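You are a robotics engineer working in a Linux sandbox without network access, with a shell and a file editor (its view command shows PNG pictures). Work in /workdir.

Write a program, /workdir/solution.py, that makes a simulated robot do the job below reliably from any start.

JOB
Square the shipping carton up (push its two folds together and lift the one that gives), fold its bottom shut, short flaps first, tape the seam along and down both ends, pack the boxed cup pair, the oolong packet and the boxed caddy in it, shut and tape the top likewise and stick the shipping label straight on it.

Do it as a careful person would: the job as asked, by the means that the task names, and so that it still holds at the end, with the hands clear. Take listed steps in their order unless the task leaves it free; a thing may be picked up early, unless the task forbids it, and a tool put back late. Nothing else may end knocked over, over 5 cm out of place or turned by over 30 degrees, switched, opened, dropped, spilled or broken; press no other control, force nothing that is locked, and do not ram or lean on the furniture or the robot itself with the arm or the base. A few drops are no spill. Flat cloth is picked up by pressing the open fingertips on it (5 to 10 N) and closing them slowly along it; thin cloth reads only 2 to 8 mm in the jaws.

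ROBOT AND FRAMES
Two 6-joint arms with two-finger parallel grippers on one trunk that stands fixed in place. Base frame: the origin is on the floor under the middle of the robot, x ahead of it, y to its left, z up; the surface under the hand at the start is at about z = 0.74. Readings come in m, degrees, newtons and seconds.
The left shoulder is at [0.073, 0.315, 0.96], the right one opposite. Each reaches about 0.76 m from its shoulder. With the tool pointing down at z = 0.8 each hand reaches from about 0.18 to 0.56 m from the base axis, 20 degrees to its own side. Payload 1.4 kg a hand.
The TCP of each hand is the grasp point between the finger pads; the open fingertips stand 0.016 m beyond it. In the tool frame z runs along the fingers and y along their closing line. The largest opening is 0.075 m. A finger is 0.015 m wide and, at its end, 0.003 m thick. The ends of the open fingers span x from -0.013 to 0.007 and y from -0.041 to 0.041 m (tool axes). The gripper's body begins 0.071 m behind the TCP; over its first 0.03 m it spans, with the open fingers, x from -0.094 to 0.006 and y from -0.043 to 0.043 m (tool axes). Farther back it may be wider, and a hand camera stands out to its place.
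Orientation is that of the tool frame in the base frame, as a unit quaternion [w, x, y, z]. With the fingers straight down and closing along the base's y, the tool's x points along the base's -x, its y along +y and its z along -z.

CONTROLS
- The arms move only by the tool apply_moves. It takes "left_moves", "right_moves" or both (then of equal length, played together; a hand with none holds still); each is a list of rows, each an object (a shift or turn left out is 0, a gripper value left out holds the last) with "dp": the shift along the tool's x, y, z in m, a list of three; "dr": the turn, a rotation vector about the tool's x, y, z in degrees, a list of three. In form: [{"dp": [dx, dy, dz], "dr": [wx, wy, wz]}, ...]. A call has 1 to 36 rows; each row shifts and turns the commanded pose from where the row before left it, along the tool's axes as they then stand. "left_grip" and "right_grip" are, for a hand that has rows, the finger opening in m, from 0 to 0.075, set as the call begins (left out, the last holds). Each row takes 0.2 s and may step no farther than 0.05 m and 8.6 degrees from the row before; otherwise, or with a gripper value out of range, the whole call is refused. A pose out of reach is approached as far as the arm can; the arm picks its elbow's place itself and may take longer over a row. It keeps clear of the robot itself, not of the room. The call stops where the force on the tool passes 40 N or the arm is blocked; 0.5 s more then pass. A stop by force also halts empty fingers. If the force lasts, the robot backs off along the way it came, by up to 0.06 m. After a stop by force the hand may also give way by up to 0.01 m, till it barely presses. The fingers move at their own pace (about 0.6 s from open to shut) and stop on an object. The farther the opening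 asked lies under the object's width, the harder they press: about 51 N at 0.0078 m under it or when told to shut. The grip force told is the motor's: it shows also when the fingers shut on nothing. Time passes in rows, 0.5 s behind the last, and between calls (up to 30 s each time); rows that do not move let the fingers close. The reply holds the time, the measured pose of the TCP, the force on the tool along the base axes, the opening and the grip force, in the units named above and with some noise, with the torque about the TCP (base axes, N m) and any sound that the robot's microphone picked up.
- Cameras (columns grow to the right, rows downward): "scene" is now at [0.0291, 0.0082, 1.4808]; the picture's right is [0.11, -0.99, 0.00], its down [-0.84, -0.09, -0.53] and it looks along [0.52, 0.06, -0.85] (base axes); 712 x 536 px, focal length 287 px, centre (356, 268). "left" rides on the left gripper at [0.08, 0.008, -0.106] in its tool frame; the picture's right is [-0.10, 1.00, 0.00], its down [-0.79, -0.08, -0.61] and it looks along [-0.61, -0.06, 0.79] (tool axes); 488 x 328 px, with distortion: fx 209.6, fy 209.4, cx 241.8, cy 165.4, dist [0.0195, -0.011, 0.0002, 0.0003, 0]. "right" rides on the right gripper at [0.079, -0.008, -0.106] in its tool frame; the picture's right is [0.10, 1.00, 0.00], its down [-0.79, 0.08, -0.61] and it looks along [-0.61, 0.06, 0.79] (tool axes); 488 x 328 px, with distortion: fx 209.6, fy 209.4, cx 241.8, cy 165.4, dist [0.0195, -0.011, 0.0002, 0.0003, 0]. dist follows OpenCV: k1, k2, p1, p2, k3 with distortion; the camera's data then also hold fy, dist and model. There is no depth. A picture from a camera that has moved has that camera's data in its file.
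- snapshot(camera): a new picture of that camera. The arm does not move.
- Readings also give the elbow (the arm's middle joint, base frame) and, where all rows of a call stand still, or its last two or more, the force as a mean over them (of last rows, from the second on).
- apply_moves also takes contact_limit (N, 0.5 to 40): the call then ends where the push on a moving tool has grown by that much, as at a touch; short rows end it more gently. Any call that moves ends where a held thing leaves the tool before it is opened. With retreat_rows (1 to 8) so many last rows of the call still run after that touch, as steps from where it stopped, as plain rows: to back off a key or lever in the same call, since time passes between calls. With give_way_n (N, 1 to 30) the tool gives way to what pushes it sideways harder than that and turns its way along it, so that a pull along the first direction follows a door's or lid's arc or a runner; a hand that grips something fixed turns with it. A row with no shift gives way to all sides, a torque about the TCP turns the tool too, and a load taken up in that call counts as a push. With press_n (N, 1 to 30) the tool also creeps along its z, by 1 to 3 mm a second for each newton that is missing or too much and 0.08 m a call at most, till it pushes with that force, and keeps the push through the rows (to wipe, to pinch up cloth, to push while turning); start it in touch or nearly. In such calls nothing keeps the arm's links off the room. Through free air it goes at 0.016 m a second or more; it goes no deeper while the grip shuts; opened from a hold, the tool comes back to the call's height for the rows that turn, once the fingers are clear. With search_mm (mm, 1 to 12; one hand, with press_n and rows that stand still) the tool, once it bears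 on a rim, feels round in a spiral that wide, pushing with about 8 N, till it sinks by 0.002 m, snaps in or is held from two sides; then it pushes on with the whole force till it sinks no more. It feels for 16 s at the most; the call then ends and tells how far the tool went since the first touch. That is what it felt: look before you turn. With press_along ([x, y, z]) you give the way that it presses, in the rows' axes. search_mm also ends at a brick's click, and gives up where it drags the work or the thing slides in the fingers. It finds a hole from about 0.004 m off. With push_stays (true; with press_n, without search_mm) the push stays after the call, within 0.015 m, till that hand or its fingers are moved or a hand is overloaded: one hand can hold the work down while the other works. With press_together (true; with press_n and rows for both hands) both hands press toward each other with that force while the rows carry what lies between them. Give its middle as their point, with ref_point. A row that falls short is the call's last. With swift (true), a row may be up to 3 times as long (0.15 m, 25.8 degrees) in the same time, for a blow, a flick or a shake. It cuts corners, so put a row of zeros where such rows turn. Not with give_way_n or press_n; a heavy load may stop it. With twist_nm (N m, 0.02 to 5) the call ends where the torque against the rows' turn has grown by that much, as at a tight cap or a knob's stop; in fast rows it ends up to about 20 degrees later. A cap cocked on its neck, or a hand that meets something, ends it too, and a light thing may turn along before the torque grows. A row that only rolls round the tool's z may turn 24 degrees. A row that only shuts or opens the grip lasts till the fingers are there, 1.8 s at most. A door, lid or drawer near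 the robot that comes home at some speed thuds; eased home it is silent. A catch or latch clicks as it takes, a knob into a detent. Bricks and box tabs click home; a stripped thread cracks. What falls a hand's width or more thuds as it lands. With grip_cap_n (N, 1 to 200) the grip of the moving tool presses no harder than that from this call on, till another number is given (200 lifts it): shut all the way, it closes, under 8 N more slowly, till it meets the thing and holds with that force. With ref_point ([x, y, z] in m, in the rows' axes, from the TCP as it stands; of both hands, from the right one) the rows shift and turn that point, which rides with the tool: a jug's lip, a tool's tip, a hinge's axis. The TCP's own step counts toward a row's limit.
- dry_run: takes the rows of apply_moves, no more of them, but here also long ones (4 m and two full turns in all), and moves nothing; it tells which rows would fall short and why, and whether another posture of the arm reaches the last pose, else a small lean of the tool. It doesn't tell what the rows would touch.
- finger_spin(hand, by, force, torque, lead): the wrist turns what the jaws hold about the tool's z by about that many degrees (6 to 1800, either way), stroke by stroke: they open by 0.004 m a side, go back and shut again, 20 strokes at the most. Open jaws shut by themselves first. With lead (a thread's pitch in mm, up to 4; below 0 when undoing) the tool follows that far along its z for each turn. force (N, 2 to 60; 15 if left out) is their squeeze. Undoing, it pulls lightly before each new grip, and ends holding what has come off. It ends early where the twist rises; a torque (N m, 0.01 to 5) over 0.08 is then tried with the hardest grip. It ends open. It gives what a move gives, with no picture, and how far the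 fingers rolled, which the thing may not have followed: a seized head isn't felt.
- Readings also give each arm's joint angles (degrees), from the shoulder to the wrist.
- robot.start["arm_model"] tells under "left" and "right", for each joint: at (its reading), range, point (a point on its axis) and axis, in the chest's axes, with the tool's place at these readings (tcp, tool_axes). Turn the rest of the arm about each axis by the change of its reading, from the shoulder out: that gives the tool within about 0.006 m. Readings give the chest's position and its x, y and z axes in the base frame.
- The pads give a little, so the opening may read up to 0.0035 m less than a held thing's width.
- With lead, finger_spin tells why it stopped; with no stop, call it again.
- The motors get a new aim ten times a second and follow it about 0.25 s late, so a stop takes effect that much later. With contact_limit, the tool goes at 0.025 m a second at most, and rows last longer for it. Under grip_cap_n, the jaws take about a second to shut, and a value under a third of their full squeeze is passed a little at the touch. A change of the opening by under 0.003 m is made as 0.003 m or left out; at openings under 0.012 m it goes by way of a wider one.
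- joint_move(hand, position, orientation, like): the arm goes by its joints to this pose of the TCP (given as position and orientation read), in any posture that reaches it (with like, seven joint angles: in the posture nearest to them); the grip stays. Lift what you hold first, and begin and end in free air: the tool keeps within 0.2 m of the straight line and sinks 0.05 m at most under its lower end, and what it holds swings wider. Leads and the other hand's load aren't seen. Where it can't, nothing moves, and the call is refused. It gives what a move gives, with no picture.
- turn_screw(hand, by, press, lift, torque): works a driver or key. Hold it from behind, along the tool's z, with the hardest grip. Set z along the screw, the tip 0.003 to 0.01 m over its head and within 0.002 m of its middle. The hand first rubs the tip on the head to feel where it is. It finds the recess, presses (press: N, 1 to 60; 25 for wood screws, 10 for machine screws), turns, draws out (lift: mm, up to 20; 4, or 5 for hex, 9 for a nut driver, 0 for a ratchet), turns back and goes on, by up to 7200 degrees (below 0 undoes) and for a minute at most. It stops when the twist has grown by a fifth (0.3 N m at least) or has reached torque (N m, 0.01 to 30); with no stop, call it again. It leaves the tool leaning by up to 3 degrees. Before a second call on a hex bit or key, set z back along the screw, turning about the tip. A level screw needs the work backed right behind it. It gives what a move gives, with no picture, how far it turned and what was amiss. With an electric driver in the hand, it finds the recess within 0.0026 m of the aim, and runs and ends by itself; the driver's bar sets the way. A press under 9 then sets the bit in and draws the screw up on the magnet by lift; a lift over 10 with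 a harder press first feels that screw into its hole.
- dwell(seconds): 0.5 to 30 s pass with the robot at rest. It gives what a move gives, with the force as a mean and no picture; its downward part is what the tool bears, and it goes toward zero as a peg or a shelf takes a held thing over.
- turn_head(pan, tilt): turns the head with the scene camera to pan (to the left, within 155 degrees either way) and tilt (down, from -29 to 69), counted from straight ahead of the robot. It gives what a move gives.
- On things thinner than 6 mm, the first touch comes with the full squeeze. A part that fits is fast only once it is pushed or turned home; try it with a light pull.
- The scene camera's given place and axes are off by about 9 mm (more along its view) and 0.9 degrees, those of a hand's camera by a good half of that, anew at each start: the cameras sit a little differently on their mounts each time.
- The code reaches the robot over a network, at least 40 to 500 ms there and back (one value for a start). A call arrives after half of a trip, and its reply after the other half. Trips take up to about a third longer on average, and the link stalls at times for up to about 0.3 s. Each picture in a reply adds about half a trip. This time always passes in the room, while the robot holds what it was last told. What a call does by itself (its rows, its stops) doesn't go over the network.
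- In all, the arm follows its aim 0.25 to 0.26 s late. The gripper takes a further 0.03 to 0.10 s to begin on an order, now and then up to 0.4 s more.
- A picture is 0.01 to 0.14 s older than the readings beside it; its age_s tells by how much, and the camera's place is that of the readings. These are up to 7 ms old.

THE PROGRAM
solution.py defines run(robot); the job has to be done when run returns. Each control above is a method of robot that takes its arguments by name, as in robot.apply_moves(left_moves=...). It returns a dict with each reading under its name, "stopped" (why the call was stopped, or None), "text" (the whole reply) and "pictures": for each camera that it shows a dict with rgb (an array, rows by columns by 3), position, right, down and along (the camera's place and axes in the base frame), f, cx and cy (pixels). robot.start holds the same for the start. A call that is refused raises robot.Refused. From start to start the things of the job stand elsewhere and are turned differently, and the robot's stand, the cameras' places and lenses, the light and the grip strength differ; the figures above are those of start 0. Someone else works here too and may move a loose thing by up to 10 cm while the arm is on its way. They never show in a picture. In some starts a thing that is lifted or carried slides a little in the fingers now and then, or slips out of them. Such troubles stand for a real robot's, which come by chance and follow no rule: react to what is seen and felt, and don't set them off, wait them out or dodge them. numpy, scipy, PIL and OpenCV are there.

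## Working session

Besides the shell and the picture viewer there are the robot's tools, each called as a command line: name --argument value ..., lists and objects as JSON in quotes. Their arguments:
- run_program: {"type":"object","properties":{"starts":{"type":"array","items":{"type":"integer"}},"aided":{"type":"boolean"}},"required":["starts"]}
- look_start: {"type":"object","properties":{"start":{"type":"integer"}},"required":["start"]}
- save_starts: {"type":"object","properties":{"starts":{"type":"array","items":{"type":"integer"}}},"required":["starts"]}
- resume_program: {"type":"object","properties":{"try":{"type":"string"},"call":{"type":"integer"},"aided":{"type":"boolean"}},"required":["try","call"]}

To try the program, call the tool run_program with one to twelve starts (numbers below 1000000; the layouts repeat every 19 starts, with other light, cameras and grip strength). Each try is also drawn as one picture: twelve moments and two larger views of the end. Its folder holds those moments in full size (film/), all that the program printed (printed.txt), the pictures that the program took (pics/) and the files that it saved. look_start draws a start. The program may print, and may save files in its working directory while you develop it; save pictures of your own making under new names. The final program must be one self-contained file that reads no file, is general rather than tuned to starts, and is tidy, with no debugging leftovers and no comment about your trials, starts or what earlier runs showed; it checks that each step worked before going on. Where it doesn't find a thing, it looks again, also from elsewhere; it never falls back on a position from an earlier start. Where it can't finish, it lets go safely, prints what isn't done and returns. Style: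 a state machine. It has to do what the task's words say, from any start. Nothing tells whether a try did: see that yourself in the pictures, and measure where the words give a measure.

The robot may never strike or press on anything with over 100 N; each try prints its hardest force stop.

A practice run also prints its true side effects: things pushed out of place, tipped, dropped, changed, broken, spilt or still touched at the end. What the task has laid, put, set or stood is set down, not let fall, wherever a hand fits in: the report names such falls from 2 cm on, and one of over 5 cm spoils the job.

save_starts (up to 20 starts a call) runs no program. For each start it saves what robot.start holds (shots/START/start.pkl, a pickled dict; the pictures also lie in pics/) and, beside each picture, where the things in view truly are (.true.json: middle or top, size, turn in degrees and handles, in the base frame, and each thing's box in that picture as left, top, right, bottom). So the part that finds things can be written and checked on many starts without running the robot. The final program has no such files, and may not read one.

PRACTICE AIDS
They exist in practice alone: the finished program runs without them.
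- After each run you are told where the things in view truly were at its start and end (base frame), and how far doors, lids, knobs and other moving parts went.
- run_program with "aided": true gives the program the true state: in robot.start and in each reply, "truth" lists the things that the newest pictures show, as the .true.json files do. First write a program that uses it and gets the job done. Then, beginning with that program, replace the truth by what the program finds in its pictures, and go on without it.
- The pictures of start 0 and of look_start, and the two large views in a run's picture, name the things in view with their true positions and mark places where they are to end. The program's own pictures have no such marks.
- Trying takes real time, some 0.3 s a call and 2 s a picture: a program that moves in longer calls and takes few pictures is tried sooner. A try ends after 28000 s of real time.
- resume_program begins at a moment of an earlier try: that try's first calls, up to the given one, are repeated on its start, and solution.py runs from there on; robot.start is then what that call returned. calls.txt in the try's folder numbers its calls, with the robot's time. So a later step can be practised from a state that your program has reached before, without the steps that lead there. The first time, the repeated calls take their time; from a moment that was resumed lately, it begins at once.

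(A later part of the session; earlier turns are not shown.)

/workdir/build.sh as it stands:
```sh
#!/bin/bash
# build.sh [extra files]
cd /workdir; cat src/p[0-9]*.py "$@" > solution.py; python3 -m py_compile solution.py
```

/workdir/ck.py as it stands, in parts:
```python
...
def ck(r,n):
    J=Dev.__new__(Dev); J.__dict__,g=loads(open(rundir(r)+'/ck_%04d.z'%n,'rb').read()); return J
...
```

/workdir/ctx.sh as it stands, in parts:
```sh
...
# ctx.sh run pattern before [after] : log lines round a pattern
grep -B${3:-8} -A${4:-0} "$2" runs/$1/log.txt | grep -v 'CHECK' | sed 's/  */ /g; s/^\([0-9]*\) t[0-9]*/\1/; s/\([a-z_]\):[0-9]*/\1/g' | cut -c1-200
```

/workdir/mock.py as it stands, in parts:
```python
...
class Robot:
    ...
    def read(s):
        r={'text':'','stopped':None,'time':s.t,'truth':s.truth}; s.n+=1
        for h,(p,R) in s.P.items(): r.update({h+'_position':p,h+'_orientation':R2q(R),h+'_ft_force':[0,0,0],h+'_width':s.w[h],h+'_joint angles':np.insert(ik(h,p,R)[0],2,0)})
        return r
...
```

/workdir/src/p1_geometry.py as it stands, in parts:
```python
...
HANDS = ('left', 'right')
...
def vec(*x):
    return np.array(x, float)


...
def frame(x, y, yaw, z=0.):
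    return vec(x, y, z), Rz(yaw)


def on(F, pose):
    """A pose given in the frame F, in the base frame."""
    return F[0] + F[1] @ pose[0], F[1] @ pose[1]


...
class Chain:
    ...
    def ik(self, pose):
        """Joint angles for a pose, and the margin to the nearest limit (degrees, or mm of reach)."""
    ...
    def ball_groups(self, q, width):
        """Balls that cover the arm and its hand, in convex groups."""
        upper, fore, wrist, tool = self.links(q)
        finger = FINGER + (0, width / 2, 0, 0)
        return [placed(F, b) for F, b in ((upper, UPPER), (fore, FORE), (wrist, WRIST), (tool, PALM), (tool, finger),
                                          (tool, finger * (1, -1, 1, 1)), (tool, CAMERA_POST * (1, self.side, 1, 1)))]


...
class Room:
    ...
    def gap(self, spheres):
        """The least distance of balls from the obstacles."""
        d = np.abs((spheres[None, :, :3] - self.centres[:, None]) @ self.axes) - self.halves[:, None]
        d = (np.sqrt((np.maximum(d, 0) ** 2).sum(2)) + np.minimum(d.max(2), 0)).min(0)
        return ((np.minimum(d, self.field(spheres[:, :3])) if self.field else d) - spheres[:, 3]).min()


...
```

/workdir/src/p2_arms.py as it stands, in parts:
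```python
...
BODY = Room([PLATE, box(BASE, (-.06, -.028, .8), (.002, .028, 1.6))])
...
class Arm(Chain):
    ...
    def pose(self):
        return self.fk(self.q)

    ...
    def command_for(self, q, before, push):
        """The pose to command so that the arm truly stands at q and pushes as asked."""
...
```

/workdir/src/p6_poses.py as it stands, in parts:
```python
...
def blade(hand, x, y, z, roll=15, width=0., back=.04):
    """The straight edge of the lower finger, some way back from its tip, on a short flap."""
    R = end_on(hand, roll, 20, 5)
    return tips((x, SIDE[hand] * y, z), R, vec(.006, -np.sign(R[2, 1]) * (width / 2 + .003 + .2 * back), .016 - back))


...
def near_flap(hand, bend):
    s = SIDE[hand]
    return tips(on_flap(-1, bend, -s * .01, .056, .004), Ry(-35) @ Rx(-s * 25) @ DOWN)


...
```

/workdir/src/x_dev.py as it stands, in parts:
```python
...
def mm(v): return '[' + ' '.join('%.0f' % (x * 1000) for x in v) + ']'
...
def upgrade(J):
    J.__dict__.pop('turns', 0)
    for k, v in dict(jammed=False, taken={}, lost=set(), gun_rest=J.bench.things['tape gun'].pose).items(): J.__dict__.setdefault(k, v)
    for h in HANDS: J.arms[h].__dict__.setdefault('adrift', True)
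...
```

```bash
cd /workdir && cat lg.sh an.sh dev.sh; cat src/x_dev.py | head -140; ./lg.sh 083 790 885 v | cut -c1-260 | head -150
```

```text
#!/bin/bash
# lg.sh run [from call] [to call] [v]
for d in $( [ -d runs/$1 ] && echo runs/$1 || ls -d runs/$1*); do echo "== $d"
awk -v a=${2:-0} -v b=${3:-99999} '($1+0>=a && $1+0<=b) || $1 !~ /^[0-9]+$/' $d/log.txt | if [ -z "$4" ]; then grep -v '^[0-9]* t[0-9]*      [a-z_]*:[0-9]'; else cat; fi | sed 's/  */ /g; s/^\([0-9]*\) t[0-9]*/\1/' | cut -c1-220
done
#!/bin/bash
# an.sh run : anomalies only
for d in $( [ -d runs/$1 ] && echo runs/$1 || ls -d runs/$1*); do echo "== $d"
grep -E ">>|SETBACK|MISS|found|Error" $d/log.txt | grep -vE "heard: (rip|snap|, )*$" | awk -v a=${2:-0} -v b=${3:-99999} '$1+0>=a && $1+0<=b' | sed 's/  */ /g; s/; the commanded pose is now the measured one//; s/ t[0-9]* / /; s/:[0-9]*\//\//; s/ (the readings are from after the stop)//' | cut -c1-170 | awk '{k=$0; sub(/^[0-9]+/,"",k); gsub(/[0-9-]+/,"",k); if (k!=p) print; p=k}' | head -${N:-14}
done
#!/bin/bash
# dev.sh "settings" [run call]
cd /workdir; ./build.sh src/x_dev.py; echo "$1" >> solution.py
if [ -n "$2" ]; then d=$(ls -d runs/$2* | head -1); f=$(printf "$d/ck_%04d.z" $3); echo "FIRST=$3; SAVED='$(base64 -w0 $f)'" >> solution.py; echo $d $3; fi
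python3 -m py_compile solution.py

# ======== development harness
import pickle, io, base64, zlib, traceback, sys, os, time as _time
np.set_printoptions(precision=3, suppress=True, linewidth=200)
G_ = globals()
class Pk(pickle.Pickler):
    def persistent_id(s, o):
        if isinstance(o, type) and G_.get(o.__name__) is o and o.__module__ == Job.__module__: return o.__name__
        if isinstance(o, Spy): return 'SPY'
class Up(pickle.Unpickler):
    def persistent_load(s, n): return G_.get(n)
def dumps(o): f = io.BytesIO(); Pk(f, 4).dump(o); return zlib.compress(f.getvalue())
def loads(b): return Up(io.BytesIO(zlib.decompress(b))).load()
def log(*a): print('%d t%.0f' % (SPY.n, SPY.time), *a, file=LOG, flush=True)
def mm(v): return '[' + ' '.join('%.0f' % (x * 1000) for x in v) + ']'
def ii(v): return '[' + ' '.join('%.0f' % x for x in v) + ']'
def where():
    return '/'.join('%s:%d' % (f.name, f.lineno) if k == 0 else f.name for k, f in enumerate([f for f in traceback.extract_stack()[::-1] if f.lineno < DEV_LINE and f.filename == where.__code__.co_filename and f.name not in
        ('go', 'move', 'play', 'stay', 'send', 'run', 'travel', 'park', 'settle', '<module>')][:2]))
DEV_LINE = Pk.persistent_id.__code__.co_firstlineno - 8
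class Spy:
    def __init__(s, robot, n):
        s.r, s.n, s.time, s.truth, s.start, s.Refused, s.gauge, s.last = robot, n, robot.start['time'], {}, robot.start, robot.Refused, BASE, robot.start
    def __getattr__(s, name):
        def call(**k):
            s.n += 1; r = getattr(s.r, name)(**k); s.time = r.get('time', s.time)
            if name != 'snapshot': s.last = r
            for t in r.get('truth') or []: s.truth[t['name']] = t
            for l in r['text'].split('\n'):
                if l.strip() and not l.startswith(('time', 'left_', 'right_', 'chest', 'head pan', 'left joints allow', 'right joints allow', 'pictures', 'taken', 'stops so')): log('  >>', where(), l)
            return r
        return call
def true_point(p): return SPY.gauge[0] + SPY.gauge[1] @ vec(*p)
CN = ['shipping carton' + n for n in (' left wall', ' right wall', ' back wall', '')] + ['shipping carton %s %s flap' % (a, b) for b in ('bottom', 'top') for a in ('left', 'right', 'back', 'front')]
def pairs(t, T):
    """my points and the true ones"""
    if t.name == 'carton': return [(on(t.pose, F)[0], T[n]['centre']) for (F, _), n in zip(t.panels()[:4], CN) if n in T]
    if t.name == 'tape gun':
        g = T.get('red tape gun')
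        return [(on(t.pose, (vec(-.1415, .0505, 0), EYE))[0], g['centre']), (on(t.pose, (vec(-.235, .0335, 0), EYE))[0], g['handles'][0])] if g else []
    return [(t.pose[0], T[t.name]['centre'])] if t.name in T else []
def compare(t):
    T = SPY.truth; P = pairs(t, T); o = '%s at %s %.0f' % (t.name, mm(t.pose[0]), t.yaw); g = heading(SPY.gauge[1][:, 0])
    if t.name == 'carton': o += ' ' + ii(t.shape)
    if not P: return o
    o += ' | err ' + (' '.join(mm(a - true_point(b)) for a, b in P) if t.name == 'tape gun' else mm(np.mean([a - true_point(b) for a, b in P], 0)))
    if t.name == 'carton':
        ax = [T[n]['axis'] for n in CN[6:8] + CN[10:] if n in T]
        if ax: o += ' yaw %.1f' % wrap(t.yaw + 90 - heading(ax[0]) - g, 180)
        th = [T[n]['now'] if k < 2 else 180 - T[n]['now'] for k, n in enumerate(CN[:3]) if n in T]
        o += ' true [%s %s]' % ('%.0f' % th[0] if th else '?', ' '.join('%.0f' % T[n]['now'] if n in T else '?' for n in CN[4:]))
        if CN[3] in T: o += ' tilt %s' % T[CN[3]]['tilt']
    else:
        x = T['red tape gun' if t.name == 'tape gun' else t.name]; o += ' yaw %.0f tilt %s' % (wrap(t.yaw - x['yaw'] - g, 90), x['tilt'])
    return o
_look, _fit, _send = Eyes.look, fit, Arms.send
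def look_(s, name='scene'):
    v = _look(s, name); v.call = SPY.n; return v
Eyes.look = look_
def light(v):
    w = copy.copy(v); w.rgb = None; w.tints = {}; w.hidden = np.packbits(v.hidden); return w
def keep(tag, *o):
    open('fit_%04d_%s.z' % (SPY.n, tag), 'wb').write(dumps((o, dict(SPY.truth), SPY.gauge)))
def fit(thing, views, spread, others=(), reach=.02):
    out = _fit(thing, views, spread, others, reach)
    if sys._getframe(1).f_locals.get('self') is JOB or sys._getframe(1).f_code.co_name == 'fit_held':
        keep(thing.name.split()[-1], thing, [light(v) for v in views], spread, others, reach); SPY.fit = 'm%.2f n%d' % (out.match, out.seen)
        if thing.name == 'label': log('label', SPY.fit, mm(on(inverse(JOB.deck()), out.pose)[0]), '%.1f' % wrap(out.yaw - JOB.carton.yaw, 90), SPY.truth.get('shipping label'))
    return out
def send_(s, rows, options):
    was = {h: s[h].pose[0] for h in rows}; ok = _send(s, rows, options)
    if VERBOSE:
        log('    ', where(), ' '.join('%s%s e%s %s F%s w%.0f' % (h[0], mm(s[h].pose[0]), mm(s[h].pose[0] - s[h].aim[0]), ii(rotvec(s[h].pose[1] @ s[h].aim[1].T)), ii(SPY.last[h + '_ft_force']), s[h].width * 1000)
            for h in rows if np.abs(was[h] - s[h].pose[0]).max() > 1e-3 or s[h].push.any()))
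    w = where()
    if any(x in w for x in PEEK):
        SPY.truth.clear(); SPY.snapshot(camera='scene'); log('      peek', w, compare(JOB.carton), *[compare(JOB.in_hand(h)) for h in JOB.held])
    return ok
Arms.send = send_
_share, _overlap = tape_marks, overlap
def tape_marks(views, F, rows):
    r = _share(views, F, rows); log('tape', ''.join('.#'[int(x)] for x in r)); open('fit_%04d_tape.z' % SPY.n, 'wb').write(dumps(((JOB.carton, [light(v) for v in views], JOB.deck(), 0, 0), dict(SPY.truth), SPY.gauge))); return r
def overlap(thing, view, others=()):
    r = _overlap(thing, view, others)
    if sys._getframe(1).f_locals.get('self') is JOB: log('overlap', thing.name, '%.2f %.2f' % r)
    return r
class Stop(Exception): pass
class Dev(Job):
    def views(s, *h): SPY.truth.clear(); return super().views(*h)
    def see(s, name, views, *a, **k):
        before = s.bench.things[name].pose[0]; ok = super().see(name, views, *a, **k); t = s.bench.things[name]
        if name == 'carton' or len(views) > 1 or not ok or np.linalg.norm(t.pose[0] - before) > .004: log('see' if ok else 'MISS', where(), SPY.fit, 'moved', mm(t.pose[0] - before), compare(t))
        return ok
    def find(s, name): super().find(name); log('found', compare(s.bench.things[name]))
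    def check_hold(s, hand, *c):
        g = s.held[hand][1]; super().check_hold(hand, *c); d = on(inverse(g), s.held[hand][1]); log('hold', where(), SPY.fit, 'w%.0f' % (s.arms[hand].width * 1000), mm(d[0]), ii(rotvec(d[1])), compare(s.in_hand(hand)))
    def survey(s):
        t0 = _time.time(); n = super().survey(); P = [p for t in s.bench.things.values() if t.name != 'label feeder' for p in pairs(t, SPY.truth)]
        if P:
            a, b = (np.array(x) for x in zip(*P)); u, v = a - a.mean(0), b - b.mean(0); R = Rz(math.degrees(math.atan2((v[:, 0] * u[:, 1] - v[:, 1] * u[:, 0]).sum(), (u[:, :2] * v[:, :2]).sum())))
            SPY.gauge = (a.mean(0) - R @ b.mean(0)) * (1, 1, 0), R
        log('gauge', mm(true_point((.4, 0, 0)) - (.4, 0, 0)), '%.1f' % heading(SPY.gauge[1][:, 0]), 'offsets', *[np.round(s.arms[h].offset, 1) for h in HANDS])
        for t in s.bench.things.values(): log('  ', compare(t), 'm%.2f' % t.match)
        return n
    def look_round(s):
        if not s.held:
            s.park(); open('ck_%04d.z' % SPY.n, 'wb').write(dumps((s.__dict__, SPY.gauge))); log('CHECK', s.state, s.turns, where())
            if STOP and eval(STOP, G_, {'s': s}): raise Stop
        super().look_round()
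    def prepare(s, needs, yaws):
        super().prepare(needs, yaws); log('READY', needs.__name__.strip('<>'), mm(s.site[0]), round(s.carton.yaw), 'ease %.1f' % s.plan.judge(needs(s.site), s.bench.room('carton', *GOODS))[0])
    def slide(s, site): log('slide to', mm(site[0]), round(heading(site[1][:, 0]))); super().slide(site)
    def carry(s, hand, name, grip, place): log('carry', name, 'to', mm(place[0]), round(heading(place[1][:, 0]))); super().carry(hand, name, grip, place)
    def back_off(s, trouble):
        if isinstance(trouble, Stop): raise trouble
        log('SETBACK', s.state, trouble if isinstance(trouble, Setback) else traceback.format_exc())
        if sum(s.setbacks.values()) > MAX_SETBACKS: raise Stop
        super().back_off(trouble)
def upgrade(J):
    J.__dict__.pop('turns', 0)
    for k, v in dict(jammed=False, taken={}, lost=set(), gun_rest=J.bench.things['tape gun'].pose).items(): J.__dict__.setdefault(k, v)
    for h in HANDS: J.arms[h].__dict__.setdefault('adrift', True)
VERBOSE, PEEK, STOP, MAX_SETBACKS, SAVED, FIRST = 1, (), None, 99, None, 0
def run(robot):
    global SPY, LOG, JOB
    SPY, LOG = Spy(robot, FIRST), open('log.txt', 'w')
    if SAVED:
        JOB = Dev.__new__(Dev); JOB.__dict__, SPY.gauge = loads(base64.b64decode(SAVED)); JOB.setbacks.clear(); upgrade(JOB); G_.get('after_load', lambda s: 0)(JOB)
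    else: JOB = Dev(SPY)
    try: JOB.run()
    except Stop: pass
    except Exception: log(traceback.format_exc()); print(traceback.format_exc()[-300:])
    log('END')
== runs/083_start32
798 prepare:1933/fold_flaps 
798 CHECK fold_top 3 prepare:1933/fold_flaps
799 look_round:1720/prepare 
800 see look_round:1723/prepare m0.88 n129 moved [-2 -6 0] carton at [358 94 790] 7 [90 90 90 90 88 -3 9 7 -2] | err [-2 -7 0] true [? ? ? ? ? 1 ? ? ?] tilt 90
800 READY folding [358 94 0] 7 ease 1.1
801 approach:1728/spread_flaps l[370 108 941] e[1 2 -2] [0 1 0] F[-0 1 2] w0 r[329 80 948] e[1 1 0] [-0 0 -0] F[-3 -2 -0] w0
802 peek approach:1728/spread_flaps carton at [358 94 790] 7 [90 90 90 90 88 -3 9 7 -2] | err [-2 -6 0] yaw -0.7 true [90 90 ? 90 90 1 0 8 -1] tilt 90
805 see approach:1730/spread_flaps m0.90 n250 moved [0 5 0] carton at [358 98 790] 7 [90 90 90 90 88 4 1 7 0] | err [-2 -1 0] yaw -0.3 true [90 90 90 90 90 1 0 8 -1] tilt 90
806 approach:1733/spread_flaps l[369 112 944] e[0 1 1] [-0 0 -0] F[2 -0 -0] w0 r[331 83 948] e[2 0 1] [-0 0 -0] F[-2 -2 -1] w0
807 peek approach:1733/spread_flaps carton at [358 98 790] 7 [90 90 90 90 88 4 1 7 0] | err [-2 -1 0] yaw -0.3 true [90 90 90 ? 90 1 0 8 -1] tilt 90
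808 approach:1734/spread_flaps l[370 113 944] e[1 2 0] [0 -0 -0] F[2 1 0] w0 r[331 83 946] e[2 -0 -1] [0 0 -0] F[4 2 0] w0
809 peek approach:1734/spread_flaps carton at [358 98 790] 7 [90 90 90 90 88 4 1 7 0] | err [-2 -1 0] yaw -0.3 true [90 90 90 ? 90 1 0 8 -1] tilt 90
810 spread_flaps:2304/fold_flaps l[384 113 892] e[-2 -1 -4] [1 1 -0] F[0 -0 0] w0 r[313 82 902] e[1 1 1] [-0 -0 -0] F[0 -1 1] w0
811 peek spread_flaps:2304/fold_flaps carton at [358 98 790] 7 [90 90 90 90 88 4 1 7 0] | err [-2 -1 0] yaw -0.3 true [90 90 90 ? 90 1 0 8 -1] tilt 90
812 spread_flaps:2307/fold_flaps l[413 115 899] e[-5 -2 -4] [0 1 -1] F[-5 -2 -1] w0 r[288 76 899] e[8 -1 -5] [-1 -1 -1] F[5 2 -2] w0
813 peek spread_flaps:2307/fold_flaps carton at [358 98 790] 7 [90 90 90 90 88 4 1 7 0] | err [4 2 0] yaw 2.0 true [90 90 90 ? 90 1 0 -1 -8] tilt 90
814 spread_flaps:2307/fold_flaps l[414 116 898] e[-3 -1 -4] [0 1 -1] F[-6 -0 -1] w0 r[283 76 899] e[3 -1 -6] [-1 -1 -1] F[6 2 -2] w0
815 peek spread_flaps:2307/fold_flaps carton at [358 98 790] 7 [90 90 90 90 88 4 1 7 0] | err [5 1 0] yaw 2.6 true [90 90 90 ? 90 1 0 -4 -9] tilt 90
816 spread_flaps:2307/fold_flaps l[417 118 900] e[0 1 -3] [0 0 -0] F[-7 -2 -2] w0 r[280 76 898] e[-0 -1 -7] [-1 -0 -0] F[7 2 -1] w0
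817 peek spread_flaps:2307/fold_flaps carton at [358 98 790] 7 [90 90 90 90 88 4 1 7 0] | err [5 1 0] yaw 2.6 true [90 90 90 ? 90 1 0 -8 -11] tilt 90
818 spread_flaps:2310/fold_flaps l[391 115 897] e[1 1 -1] [0 -0 0] F[3 -1 -1] w0 r[308 79 903] e[1 -1 1] [-0 1 -0] F[-2 -1 0] w0
819 peek spread_flaps:2310/fold_flaps carton at [358 98 790] 7 [90 90 90 90 88 4 1 7 0] | err [5 1 0] yaw 2.6 true [90 90 90 ? 90 1 0 -2 -1] tilt 90
820 spread_flaps:2311/fold_flaps l[375 111 957] e[1 -0 1] [0 0 0] F[-0 -0 -1] w0 r[325 83 955] e[2 0 -5] [-0 0 0] F[-2 -2 -0] w0
821 peek spread_flaps:2311/fold_flaps carton at [358 98 790] 7 [90 90 90 90 88 4 1 7 0] | err [5 1 0] yaw 2.6 true [90 90 90 ? 90 1 0 -2 -1] tilt 90
822 approach:1728/fold_flaps l[318 241 902] e[-1 -2 -2] [0 1 -0] F[-0 -1 -0] w0 r[312 -53 905] e[-2 -3 -6] [-1 1 -0] F[-1 -0 0] w75
825 see approach:1730/fold_flaps m0.87 n322 moved [-6 -1 0] carton at [351 97 790] 5 [90 90 90 90 88 2 -1 -2 -1] | err [-1 -0 0] yaw 0.6 true [90 90 90 ? 90 1 0 -2 -1] tilt 90
826 approach:1733/fold_flaps l[320 241 905] e[2 -1 -0] [-0 0 0] F[-1 -0 1] w0 r[304 -50 913] e[1 0 2] [0 -0 0] F[3 -0 -0] w75
827 approach:1734/fold_flaps l[316 240 904] e[-2 -2 -0] [-0 0 -1] F[1 -2 1] w0
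828 fold_flaps:2254/fold_top l[319 190 901] e[-4 2 -1] [1 1 0] F[1 5 0] w0 r[295 3 903] e[-2 -2 -5] [-1 2 -0] F[-3 -5 2] w74
829 fold_flaps:2254/fold_top l[320 164 882] e[-5 1 -1] [-1 1 -0] F[-0 4 4] w0 r[293 27 886] e[-2 -3 -4] [-1 2 -0] F[-3 -6 2] w74
830 fold_flaps:2259/fold_top l[314 165 836] e[-6 -3 1] [-1 0 -1] F[0 -3 10] w0 r[294 27 840] e[1 2 -4] [-0 -2 0] F[-0 3 8] w74
831 fold_flaps:2264/fold_top l[376 187 893] e[1 5 -5] [2 -0 0] F[-2 -1 0] w0 r[294 27 840] e[1 2 -4] [-0 -2 0] F[-1 2 8] w74
832 fold_flaps:2264/fold_top l[364 174 836] e[-8 1 1] [-1 2 -0] F[-1 3 12] w0 r[294 27 841] e[1 2 -4] [-0 -2 0] F[0 2 7] w74
833 fold_flaps:2268/fold_top l[364 174 837] e[-8 1 2] [-2 2 -0] F[-0 3 12] w0 r[301 29 849] e[-2 1 -4] [-1 -1 1] F[-3 0 9] w66
834 fold_flaps:2268/fold_top l[364 174 836] e[-8 1 1] [-2 2 -0] F[-0 3 12] w0 r[308 30 853] e[-9 2 -2] [0 -0 3] F[-6 -2 10] w50
835 fold_flaps:2268/fold_top l[365 174 836] e[-7 1 1] [-2 2 -0] F[-1 2 11] w0 r[311 31 851] e[-17 4 -1] [1 2 4] F[-6 0 9] w34
836 fold_flaps:2268/fold_top l[364 174 836] e[-8 1 1] [-2 2 -0] F[-1 1 12] w0 r[313 31 848] e[-21 5 -1] [1 3 4] F[-6 2 10] w24
838 fold_flaps:2270/fold_top l[364 174 836] e[-8 1 1] [-2 1 -0] F[-1 3 16] w0 r[293 32 866] e[-6 3 7] [1 1 2] F[0 1 0] w70
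839 fold_flaps:2272/fold_top l[364 174 836] e[-8 1 1] [-2 1 -0] F[-2 2 15] w0 r[305 -36 900] e[2 1 2] [-0 -0 -0] F[-1 -0 -2] w70
840 fold_flaps:2275/fold_top l[364 174 836] e[-8 1 1] [-2 1 -0] F[0 2 16] w0 r[264 93 901] e[-0 0 -4] [-1 0 -0] F[-0 -0 0] w0
841 fold_flaps:2276/fold_top l[364 174 836] e[-8 1 1] [-2 1 -0] F[1 1 16] w0 r[265 94 906] e[1 2 1] [0 -0 -0] F[2 3 0] w0
842 push_flap:2316/fold_flaps l[364 174 836] e[-8 1 1] [-2 1 -0] F[0 2 17] w0 r[289 95 899] e[0 0 -2] [-0 0 0] F[-1 -2 -0] w0
843 push_flap:2322/fold_flaps l[359 172 835] e[-13 -1 0] [-2 2 -1] F[4 3 17] w0 r[305 95 890] e[4 -0 -4] [-0 -1 -0] F[-5 -2 2] w0
844 push_flap:2322/fold_flaps l[363 173 836] e[-9 0 1] [-2 2 -0] F[2 2 18] w0 r[315 97 880] e[0 -0 1] [-0 -0 -0] F[-5 -3 5] w0
845 push_flap:2322/fold_flaps l[363 173 835] e[-9 0 0] [-2 2 -0] F[2 3 18] w0 r[321 97 868] e[-1 -0 2] [-0 -0 0] F[-3 -1 8] w0
846 push_flap:2322/fold_flaps l[364 173 835] e[-8 0 0] [-2 1 -0] F[1 2 18] w0 r[323 97 860] e[-0 -0 2] [-0 -0 0] F[-2 -0 7] w0
847 fold_flaps:2279/fold_top l[373 247 901] e[-2 3 -4] [2 0 -1] F[-2 -2 -0] w0 r[324 100 860] e[1 2 1] [1 -0 0] F[-2 -0 6] w0
848 >> fold_flaps:2280/fold_top right hand out of reach, approached as far as the arm can: row 2 (row 2: the arm would meet the robot's body; short by 0.011 m and 2.0 degrees)
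848 fold_flaps:2280/fold_top r[325 96 852] e[0 0 0] [0 0 0] F[-1 -1 17] w0
850 see fold_flaps:2283/fold_top m0.69 n217 moved [3 4 0] carton at [354 101 790] 6 [90 90 90 90 88 90 90 86 -2] | err [-2 -0 0] yaw -0.1 true [90 ? ? ? ? 90 90 90 -1] tilt 90
851 fold_flaps:2285/fold_top l[445 186 903] e[-2 1 -2] [0 0 -1] F[4 0 -0] w0
852 fold_flaps:2286/fold_top l[448 186 903] e[1 1 -1] [0 0 0] F[3 1 0] w0
853 push_flap:2316/fold_flaps l[433 184 908] e[1 1 -0] [-0 0 0] F[3 2 -0] w0
854 >> push_flap:2322/fold_flaps right hand out of reach, approached as far as the arm can: row 1 (row 1: the arm would meet the robot's body; short by 0.042 m and 6.0 degrees)
854 push_flap:2322/fold_flaps l[425 183 907] e[10 2 -1] [-0 1 0] F[4 1 -1] w0
855 >> push_flap:2322/fold_flaps right hand out of reach, approached as far as the arm can: row 1 (row 1: the arm would meet the robot's body; short by 0.027 m and 4.0 degrees)
855 push_flap:2322/fold_flaps l[423 183 907] e[15 2 0] [-0 1 0] F[5 2 0] w0
856 >> push_flap:2322/fold_flaps right hand out of reach, approached as far as the arm can: row 1 (row 1: the arm would meet the robot's body; short by 0.025 m and 4.0 degrees)
856 push_flap:2322/fold_flaps l[422 183 907] e[17 2 1] [-0 1 0] F[5 1 -0] w0
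857 >> push_flap:2322/fold_flaps stopped in row 4 (right hand): the arm was blocked (hand on something outside); the commanded pose is now the measured one
857 push_flap:2322/fold_flaps r[325 99 854] e[0 0 0] [0 0 0] F[-4 -2 7] w0
858 push_flap:2322/fold_flaps l[357 167 895] e[-48 -13 -11] [-3 13 -2] F[6 0 1] w0 r[364 59 821] e[38 -40 -33] [-7 -4 -7] F[-4 3 7] w0
859 push_flap:2322/fold_flaps l[339 183 840] e[-22 7 -24] [5 7 2] F[2 -0 1] w0 r[350 54 814] e[25 -44 -40] [-9 -2 -5] F[3 1 11] w0
861 fold_flaps:2289/fold_top l[394 178 899] e[-3 -1 -4] [0 1 0] F[-3 -2 -0] w0 r[296 83 878] e[0 -15 -20] [-5 0 -2] F[1 0 -1] w0
862 fold_flaps:2291/fold_top l[385 259 931] e[-3 1 -2] [0 1 0] F[-2 -1 -1] w0 r[307 14 924] e[2 -4 -5] [-3 -0 -1] F[1 3 0] w0
865 watch:1687/fold_flaps l[276 200 935] e[1 2 2] [-0 -1 0] F[2 0 0] w0 r[304 -14 928] e[-1 -0 -3] [-0 0 0] F[-2 -2 -0] w0
868 MISS fold_flaps:2293/fold_top m0.08 n398 moved [0 0 0] carton at [354 101 790] 6 [90 90 90 90 88 88 88 52 52] | err [66 42 0] yaw -15.0 true [90 ? 90 ? 90 87 87 51 2] tilt 90
868 SETBACK fold_top the flaps are not folded in
869 attempt:2059/back_off r[304 -14 928] e[-1 -0 -3] [-0 0 0] F[-1 -1 -0] w0
870 attempt:2059/back_off l[266 206 991] e[-3 -1 2] [-0 -1 -0] F[-0 -1 -1] w0
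871 attempt:2059/back_off 
872 attempt:2059/back_off r[300 -23 988] e[-0 -0 0] [0 0 0] F[-1 0 -2] w0
873 prepare:1933/fold_flaps l[212 405 978] e[-1 -2 -3] [-1 1 0] F[0 -1 -2] w0 r[183 -406 982] e[-2 1 1] [-0 -0 -0] F[1 0 2] w0
873 CHECK fold_top 3 prepare:1933/fold_flaps
874 look_round:1720/prepare 
876 found carton at [286 58 790] 21 [90 90 90 90 88 45 45 46 2] | err [-2 -1 0] true [90 ? ? ? ? 87 ? ? ?] tilt 90
876 slide to [360 55 0] 8
877 >> approach:1728/slide left hand out of reach, approached as far as the arm can: row 9 (row 9: the arm would meet the robot's body; short by 0.019 m and 3.0 degrees)
877 approach:1728/slide l[273 296 898] e[0 0 0] [0 0 0] F[2 1 1] w0 r[321 -300 916] e[-6 -230 75] [-19 7 -38] F[1 -1 0] w0
877 SETBACK fold_top the arm was stopped on its way: out of reach
878 >> attempt:2059/back_off left hand out of reach, approached as far as the arm can: row 1 (row 1: the arm would meet the robot's body; short by 0.005 m and 2.0 degrees)
878 attempt:2059/back_off l[273 295 899] e[0 0 0] [0 0 0] F[1 0 1] w0
879 attempt:2059/back_off l[264 295 957] e[-1 -3 0] [-1 -1 -0] F[2 -1 -2] w0
880 attempt:2059/back_off l[263 295 956] e[-2 -3 -0] [-1 -1 -0] F[1 -1 -2] w0
881 attempt:2059/back_off r[335 -292 978] e[12 -209 82] [-18 6 -36] F[-1 -0 -2] w0
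883 >> prepare:1933/fold_flaps right hand out of reach, approached as far as the arm can: row 10 (row 10: joint 4 at its end (1 is at the shoulder); short by 0.014 m and 3.0 degrees)
883 prepare:1933/fold_flaps l[211 406 977] e[-2 -1 -4] [-1 1 -0] F[-1 -2 -0] w0 r[239 -427 1084] e[0 0 0] [0 0 0] F[-0 1 -2] w0
883 SETBACK fold_top the arm was stopped on its way: out of reach
883 END
```

```bash
cd /workdir && cat load.py ck.py | head -60; grep -h "meet the robot's body" runs/*/log.txt | sed 's/^[0-9]* t[0-9]* *>> //; s/:[0-9]*\//\//; s/ hand out of reach.*short by/ short/' | awk '{print $1,$2}' | sort | uniq -c | sort -rn | head -20
```

```text
import glob,pickle,time,sys,os,json
for f in sorted(glob.glob('/workdir/src/p[0-9]*.py')): exec(compile(open(f).read(),f,'exec'))
np.set_printoptions(precision=3,suppress=True,linewidth=190)
def views_of(d):
    X,V,T=pickle.load(open(d+'/views.pkl','rb')); out=[]
    for v in V:
        w=View.__new__(View); w.__dict__.update(v); w.tints={}; out.append(w)
    return X,out,T
def draw(view,things,sc=2,pad=25,boxes=(),crop=True):
    im=cv2.resize(view.rgb[:,:,::-1],None,fx=sc,fy=sc,interpolation=cv2.INTER_CUBIC); P=[]
    for t in things:
        if t is None: continue
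        S=t.solids(); m,n=outline(view,S,view.hidden); p=view.pixels(m@np.vstack(S)); P.append(p)
        for q in p: cv2.circle(im,tuple(int(x) for x in (q+.5)*sc),1,(255,0,255),-1)
    for b in boxes:
        c=view.pixels(corners(b))
        for i in range(8):
            for j in (1,2,4):
                if i&j==0: cv2.line(im,*[tuple(int(x) for x in (c[k]+.5)*sc) for k in(i,i|j)],(0,200,0),1)
    if crop and P and len(np.vstack(P)):
        P=np.vstack(P); a=np.maximum(0,(P.min(0)-pad)*sc).astype(int); b=((P.max(0)+pad)*sc).astype(int); im=im[a[1]:b[1],a[0]:b[0]]
    return im
def sheet(ims,cols,out='/workdir/tmp/a.png'):
    H=max(i.shape[0] for i in ims);W=max(i.shape[1] for i in ims)
    ims=[cv2.copyMakeBorder(i,0,H-i.shape[0],0,W-i.shape[1],0) for i in ims]
    while len(ims)%cols: ims.append(ims[0]*0)
    cv2.imwrite(out,np.vstack([np.hstack(ims[i:i+cols]) for i in range(0,len(ims),cols)]))
exec(open('/workdir/load.py').read())
__name__='__main__'
exec(compile(open('/workdir/src/x_dev.py').read(),'x_dev','exec'))
def rundir(r): return sorted(glob.glob('/workdir/runs/'+r+'*'))[0]
def ck(r,n):
    J=Dev.__new__(Dev); J.__dict__,g=loads(open(rundir(r)+'/ck_%04d.z'%n,'rb').read()); return J
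def fitfile(r,n,tag='carton'):
    d=rundir(r); (thing,views,spread,others,reach),T,g=loads(open(glob.glob(d+'/fit_%04d_%s.z'%(n,tag))[0],'rb').read())
    for v in views:
        v.rgb=picture(d,v.call,v.name); v.hidden=np.unpackbits(v.hidden)[:v.rgb.shape[0]*v.rgb.shape[1]].reshape(v.rgb.shape[:2])>0
    return thing,views,spread,others,reach,T,g
def picture(d,call,name):
    L=[l.split() for l in open(d+'/calls.txt')]; P=sorted(glob.glob(d+'/pics/*.png'),key=lambda f:int(os.path.basename(f).split('_')[0]))
    S=[int(l[0]) for l in L if l[3]=='snapshot']; f=P[len(P)-len(S)+S.index(call)]; assert name in f,(f,name)
    return cv2.imread(f)[:,:,::-1].copy()
def explain(J,needs):
    room=J.bench.room('carton',*GOODS)
    for nd in needs:
        if isinstance(nd,dict):
            o=''
            for h,p in nd.items():
                q,m=J.arms[h].ik(p); B=np.vstack(J.arms[h].ball_groups(q,.03)); G=[room.gap(b[None]) for b in B]; o+=' %s joint %.0f room %.0f ball %d at %s body %.0f;'%(h,m,min(G)*1000,np.argmin(G),mm(B[np.argmin(G),:3]),BODY.gap(B[5:])*1000)
            print(o)
        elif isinstance(nd,np.ndarray): print(' balls',round(room.gap(nd)*1000))
        elif not isinstance(nd,Thing): print(' num %.2f'%nd)
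def topmap(B,sc=2):
    im=np.dstack([np.where(B.inside>0,255,120)]*3).astype(np.uint8); im[B.free==0]=(0,0,160); im=cv2.resize(im,None,fx=sc,fy=sc,interpolation=0)
    for b in B.room().boxes[1:]:
        c=((corners(b)[:,:2]-MAP_CORNER)/CELL+.5)[:,::-1]*sc; cv2.polylines(im,[cv2.convexHull(c.astype(np.int32))],True,(0,150,0),1)
    return im[::-1,::-1][30*sc:-50*sc,50*sc:-60*sc].copy()
      3 push_flap/fold_flaps right
      3 calibrate/survey left
      1 fold_flaps/fold_top right
      1 attempt/back_off left
      1 approach/slide left
```

```bash
cd /workdir && cat > tmp/bodytest.py <<'EOF'
exec(open('/workdir/ck.py').read())
J=ck('083',798); upgrade(J)
def cg(h,pose,push):
    arm=J.arms[h]; q=arm.ik(pose)[0]; c=arm.command_for(q,q,vec(*push)); qc=arm.nominal.ik(c)[0]
    B=np.vstack(arm.nominal.ball_groups(qc,0)); G=[BODY.gap(b[None]) for b in B[5:]]
    B0=np.vstack(arm.ball_groups(q,0))
    return '%s true %.0f cmd %.0f ball %d at %s off %s'%(h,BODY.gap(B0[5:])*1000,min(G)*1000,np.argmin(G)+5,mm(B[np.argmin(G)+5,:3]),mm(c[0]-pose[0]))
deck=J.deck(frame(.351,.097,5),3)
for f in (0,7,9,10,11,12,14): print(f,cg('right',on(deck,near_flap('right',91)),(0,0,-f)))
print('847',cg('right',on(deck,near_flap('right',76)),(1,0,-7)))
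for turns,(first,second) in ((3,HANDS[::-1]),(1,HANDS)):
  for x,y,yaw in ((.33,0,0),(.35,.1,5),(.35,0,0),(.35,-.1,0),(.38,.1,0),(.38,0,0),(.41,.1,0),(.41,0,0)):
    deck=J.deck(frame(x,y,yaw),turns)
    print(turns,x,y,yaw,cg(first,on(deck,near_flap(first,91)),(4,0,-14)),'|',cg(first,on(deck,blade(first,-.022,.1,0,15,.075)),(0,0,-8)),'|',cg(second,on(deck,blade(second,.034,.1,0)),(-8,0,-14)))
EOF
python3 tmp/bodytest.py; grep -h "READY folding" runs/07[0-9]*/log.txt runs/08*/log.txt | awk '{print $5,$6,$7,$8,$10}' | tr '\n' ';' | cut -c1-1500
```

```text
0 right true 10 cmd 20 ball 42 at [210 14 887] off [11 -23 -12]
7 right true 10 cmd -4 ball 42 at [192 -12 871] off [-14 -56 -49]
9 right true 10 cmd -10 ball 42 at [186 -19 868] off [-21 -66 -58]
10 right true 10 cmd -13 ball 42 at [184 -23 866] off [-25 -71 -62]
11 right true 10 cmd -16 ball 42 at [181 -26 865] off [-29 -77 -66]
12 right true 10 cmd -18 ball 42 at [179 -30 863] off [-33 -82 -70]
14 right true 10 cmd -21 ball 42 at [174 -37 861] off [-40 -92 -78]
847 right true 20 cmd 7 ball 42 at [194 -10 884] off [-7 -56 -47]
3 0.33 0 0 right true 1 cmd -16 ball 42 at [156 -108 866] off [-25 -79 -60] | right true 42 cmd 9 ball 42 at [207 -232 793] off [-15 -24 -41] | left true 129 cmd 64 ball 42 at [257 238 772] off [-70 20 -53]
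3 0.35 0.1 5 right true 9 cmd -9 ball 42 at [189 -30 856] off [-15 -90 -73] | right true 72 cmd 52 ball 42 at [249 -152 787] off [-12 -35 -52] | left true 136 cmd 72 ball 42 at [268 333 782] off [-63 15 -49]
3 0.35 0 0 right true 6 cmd -16 ball 42 at [174 -106 866] off [-27 -77 -62] | right true 61 cmd 29 ball 42 at [226 -231 793] off [-15 -23 -41] | left true 149 cmd 83 ball 42 at [276 237 770] off [-71 19 -55]
3 0.35 -0.1 0 right true 6 cmd -7 ball 42 at [165 -188 875] off [-38 -56 -52] | right true 61 cmd 36 ball 42 at [234 -322 803] off [-15 -13 -25] | left true 140 cmd 83 ball 42 at [273 153 761] off [-82 33 -72]
3 0.38 0.1 0 right true 30 cmd 14 ball 42 at [212 -15 852] off [-19 -89 -75] | right true 90 cmd 62 ball 42 at [258 -144 785] off [-15 -36 -56] | left true 179 cmd 128 ball 42 at [325 340 780] off [-62 20 -52]
3 0.38 0 0 right true 30 cmd 4 ball 42 at [202 -103 865] off [-30 -74 -64] | right true 90 cmd 58 ball 42 at [256 -230 792] off [-15 -23 -41] | left true 178 cmd 112 ball 42 at [306 236 767] off [-71 18 -59]
3 0.41 0.1 0 right true 58 cmd 42 ball 42 at [240 -13 850] off [-22 -87 -78] | right true 119 cmd 90 ball 42 at [287 -142 784] off [-16 -34 -56] | left true 209 cmd 157 ball 42 at [354 339 776] off [-62 19 -56]
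3 0.41 0 0 right true 58 cmd 32 ball 42 at [230 -101 863] off [-33 -72 -66] | right true 119 cmd 88 ball 42 at [286 -230 791] off [-16 -22 -42] | left true 205 cmd 142 ball 42 at [335 235 764] off [-71 17 -62]
1 0.33 0 0 left true 71 cmd 51 ball 42 at [159 106 933] off [-18 59 -44] | left true 44 cmd 31 ball 42 at [229 225 862] off [-6 15 -29] | right true 135 cmd 42 ball 42 at [240 -241 847] off [-76 -25 -64]
1 0.35 0.1 5 left true 71 cmd 56 ball 42 at [165 183 938] off [-29 48 -39] | left true 46 cmd 40 ball 42 at [237 318 868] off [-4 16 -25] | right true 173 cmd 84 ball 42 at [282 -157 834] off [-78 -41 -81]
1 0.35 0 0 left true 72 cmd 51 ball 42 at [177 105 933] off [-20 58 -45] | left true 64 cmd 52 ball 42 at [250 224 862] off [-5 15 -28] | right true 155 cmd 62 ball 42 at [260 -239 845] off [-75 -24 -65]
1 0.35 -0.1 0 left true 72 cmd 42 ball 42 at [185 11 924] off [-11 65 -53] | left true 64 cmd 51 ball 42 at [249 132 857] off [-8 21 -38] | right true 155 cmd 79 ball 42 at [277 -333 860] off [-65 -16 -47]
1 0.38 0.1 0 left true 81 cmd 60 ball 42 at [201 194 938] off [-27 46 -40] | left true 94 cmd 94 ball 42 at [292 329 870] off [-4 17 -26] | right true 185 cmd 91 ball 42 at [289 -156 832] off [-84 -39 -88]
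1 0.38 0 0 left true 81 cmd 55 ball 42 at [206 103 932] off [-22 57 -47] | left true 94 cmd 82 ball 42 at [280 224 862] off [-5 15 -28] | right true 185 cmd 92 ball 42 at [290 -238 843] off [-75 -22 -67]
1 0.41 0.1 0 left true 98 cmd 72 ball 42 at [230 192 937] off [-28 44 -42] | left true 123 cmd 124 ball 42 at [321 329 869] off [-5 17 -27] | right true 215 cmd 121 ball 42 at [319 -152 828] off [-83 -35 -90]
1 0.41 0 0 left true 98 cmd 69 ball 42 at [235 102 930] off [-23 55 -50] | left true 123 cmd 112 ball 42 at [310 224 861] off [-4 15 -29] | right true 215 cmd 123 ball 42 at [321 -236 840] off [-74 -21 -70]
[423 96 0] 10 1.2;[376 112 0] 8 1.3;[390 38 0] 1 1.3;[421 110 0] 8 1.3;[431 109 0] 7 1.3;[432 111 0] 6 1.3;[335 -8 0] 0 1.3;[334 -8 0] -1 1.3;[334 -7 0] -1 1.3;[334 -7 0] -2 1.3;[335 -7 0] -2 1.3;[335 -7 0] -2 1.3;[335 -7 0] -2 1.3;[335 -7 0] -2 1.3;[335 -7 0] -2 1.3;[335 -7 0] -2 1.3;[335 -7 0] -2 1.3;[342 51 0] 2 1.3;[389 54 0] -1 1.3;[407 95 0] 9 1.3;[371 112 0] 7 1.3;[404 51 0] 4 1.3;[434 -5 0] -1 1.3;[404 68 0] 0 1.3;[467 68 0] -1 1.2;[448 53 0] -1 1.3;[424 98 0] 7 1.3;[420 112 0] 8 1.3;[407 26 0] 2 1.3;[388 38 0] 0 1.3;[405 55 0] -1 1.3;[405 67 0] 0 1.3;[390 68 0] 0 1.3;[389 128 0] 8 1.3;[345 23 0] 1 1.3;[346 23 0] 0 1.3;[358 94 0] 7 1.1;[370 93 0] 9 1.2;[383 95 0] 12 1.2;[396 95 0] 14 1.1;[360 95 0] 8 1.3;[358 94 0] 7 1.1;
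```

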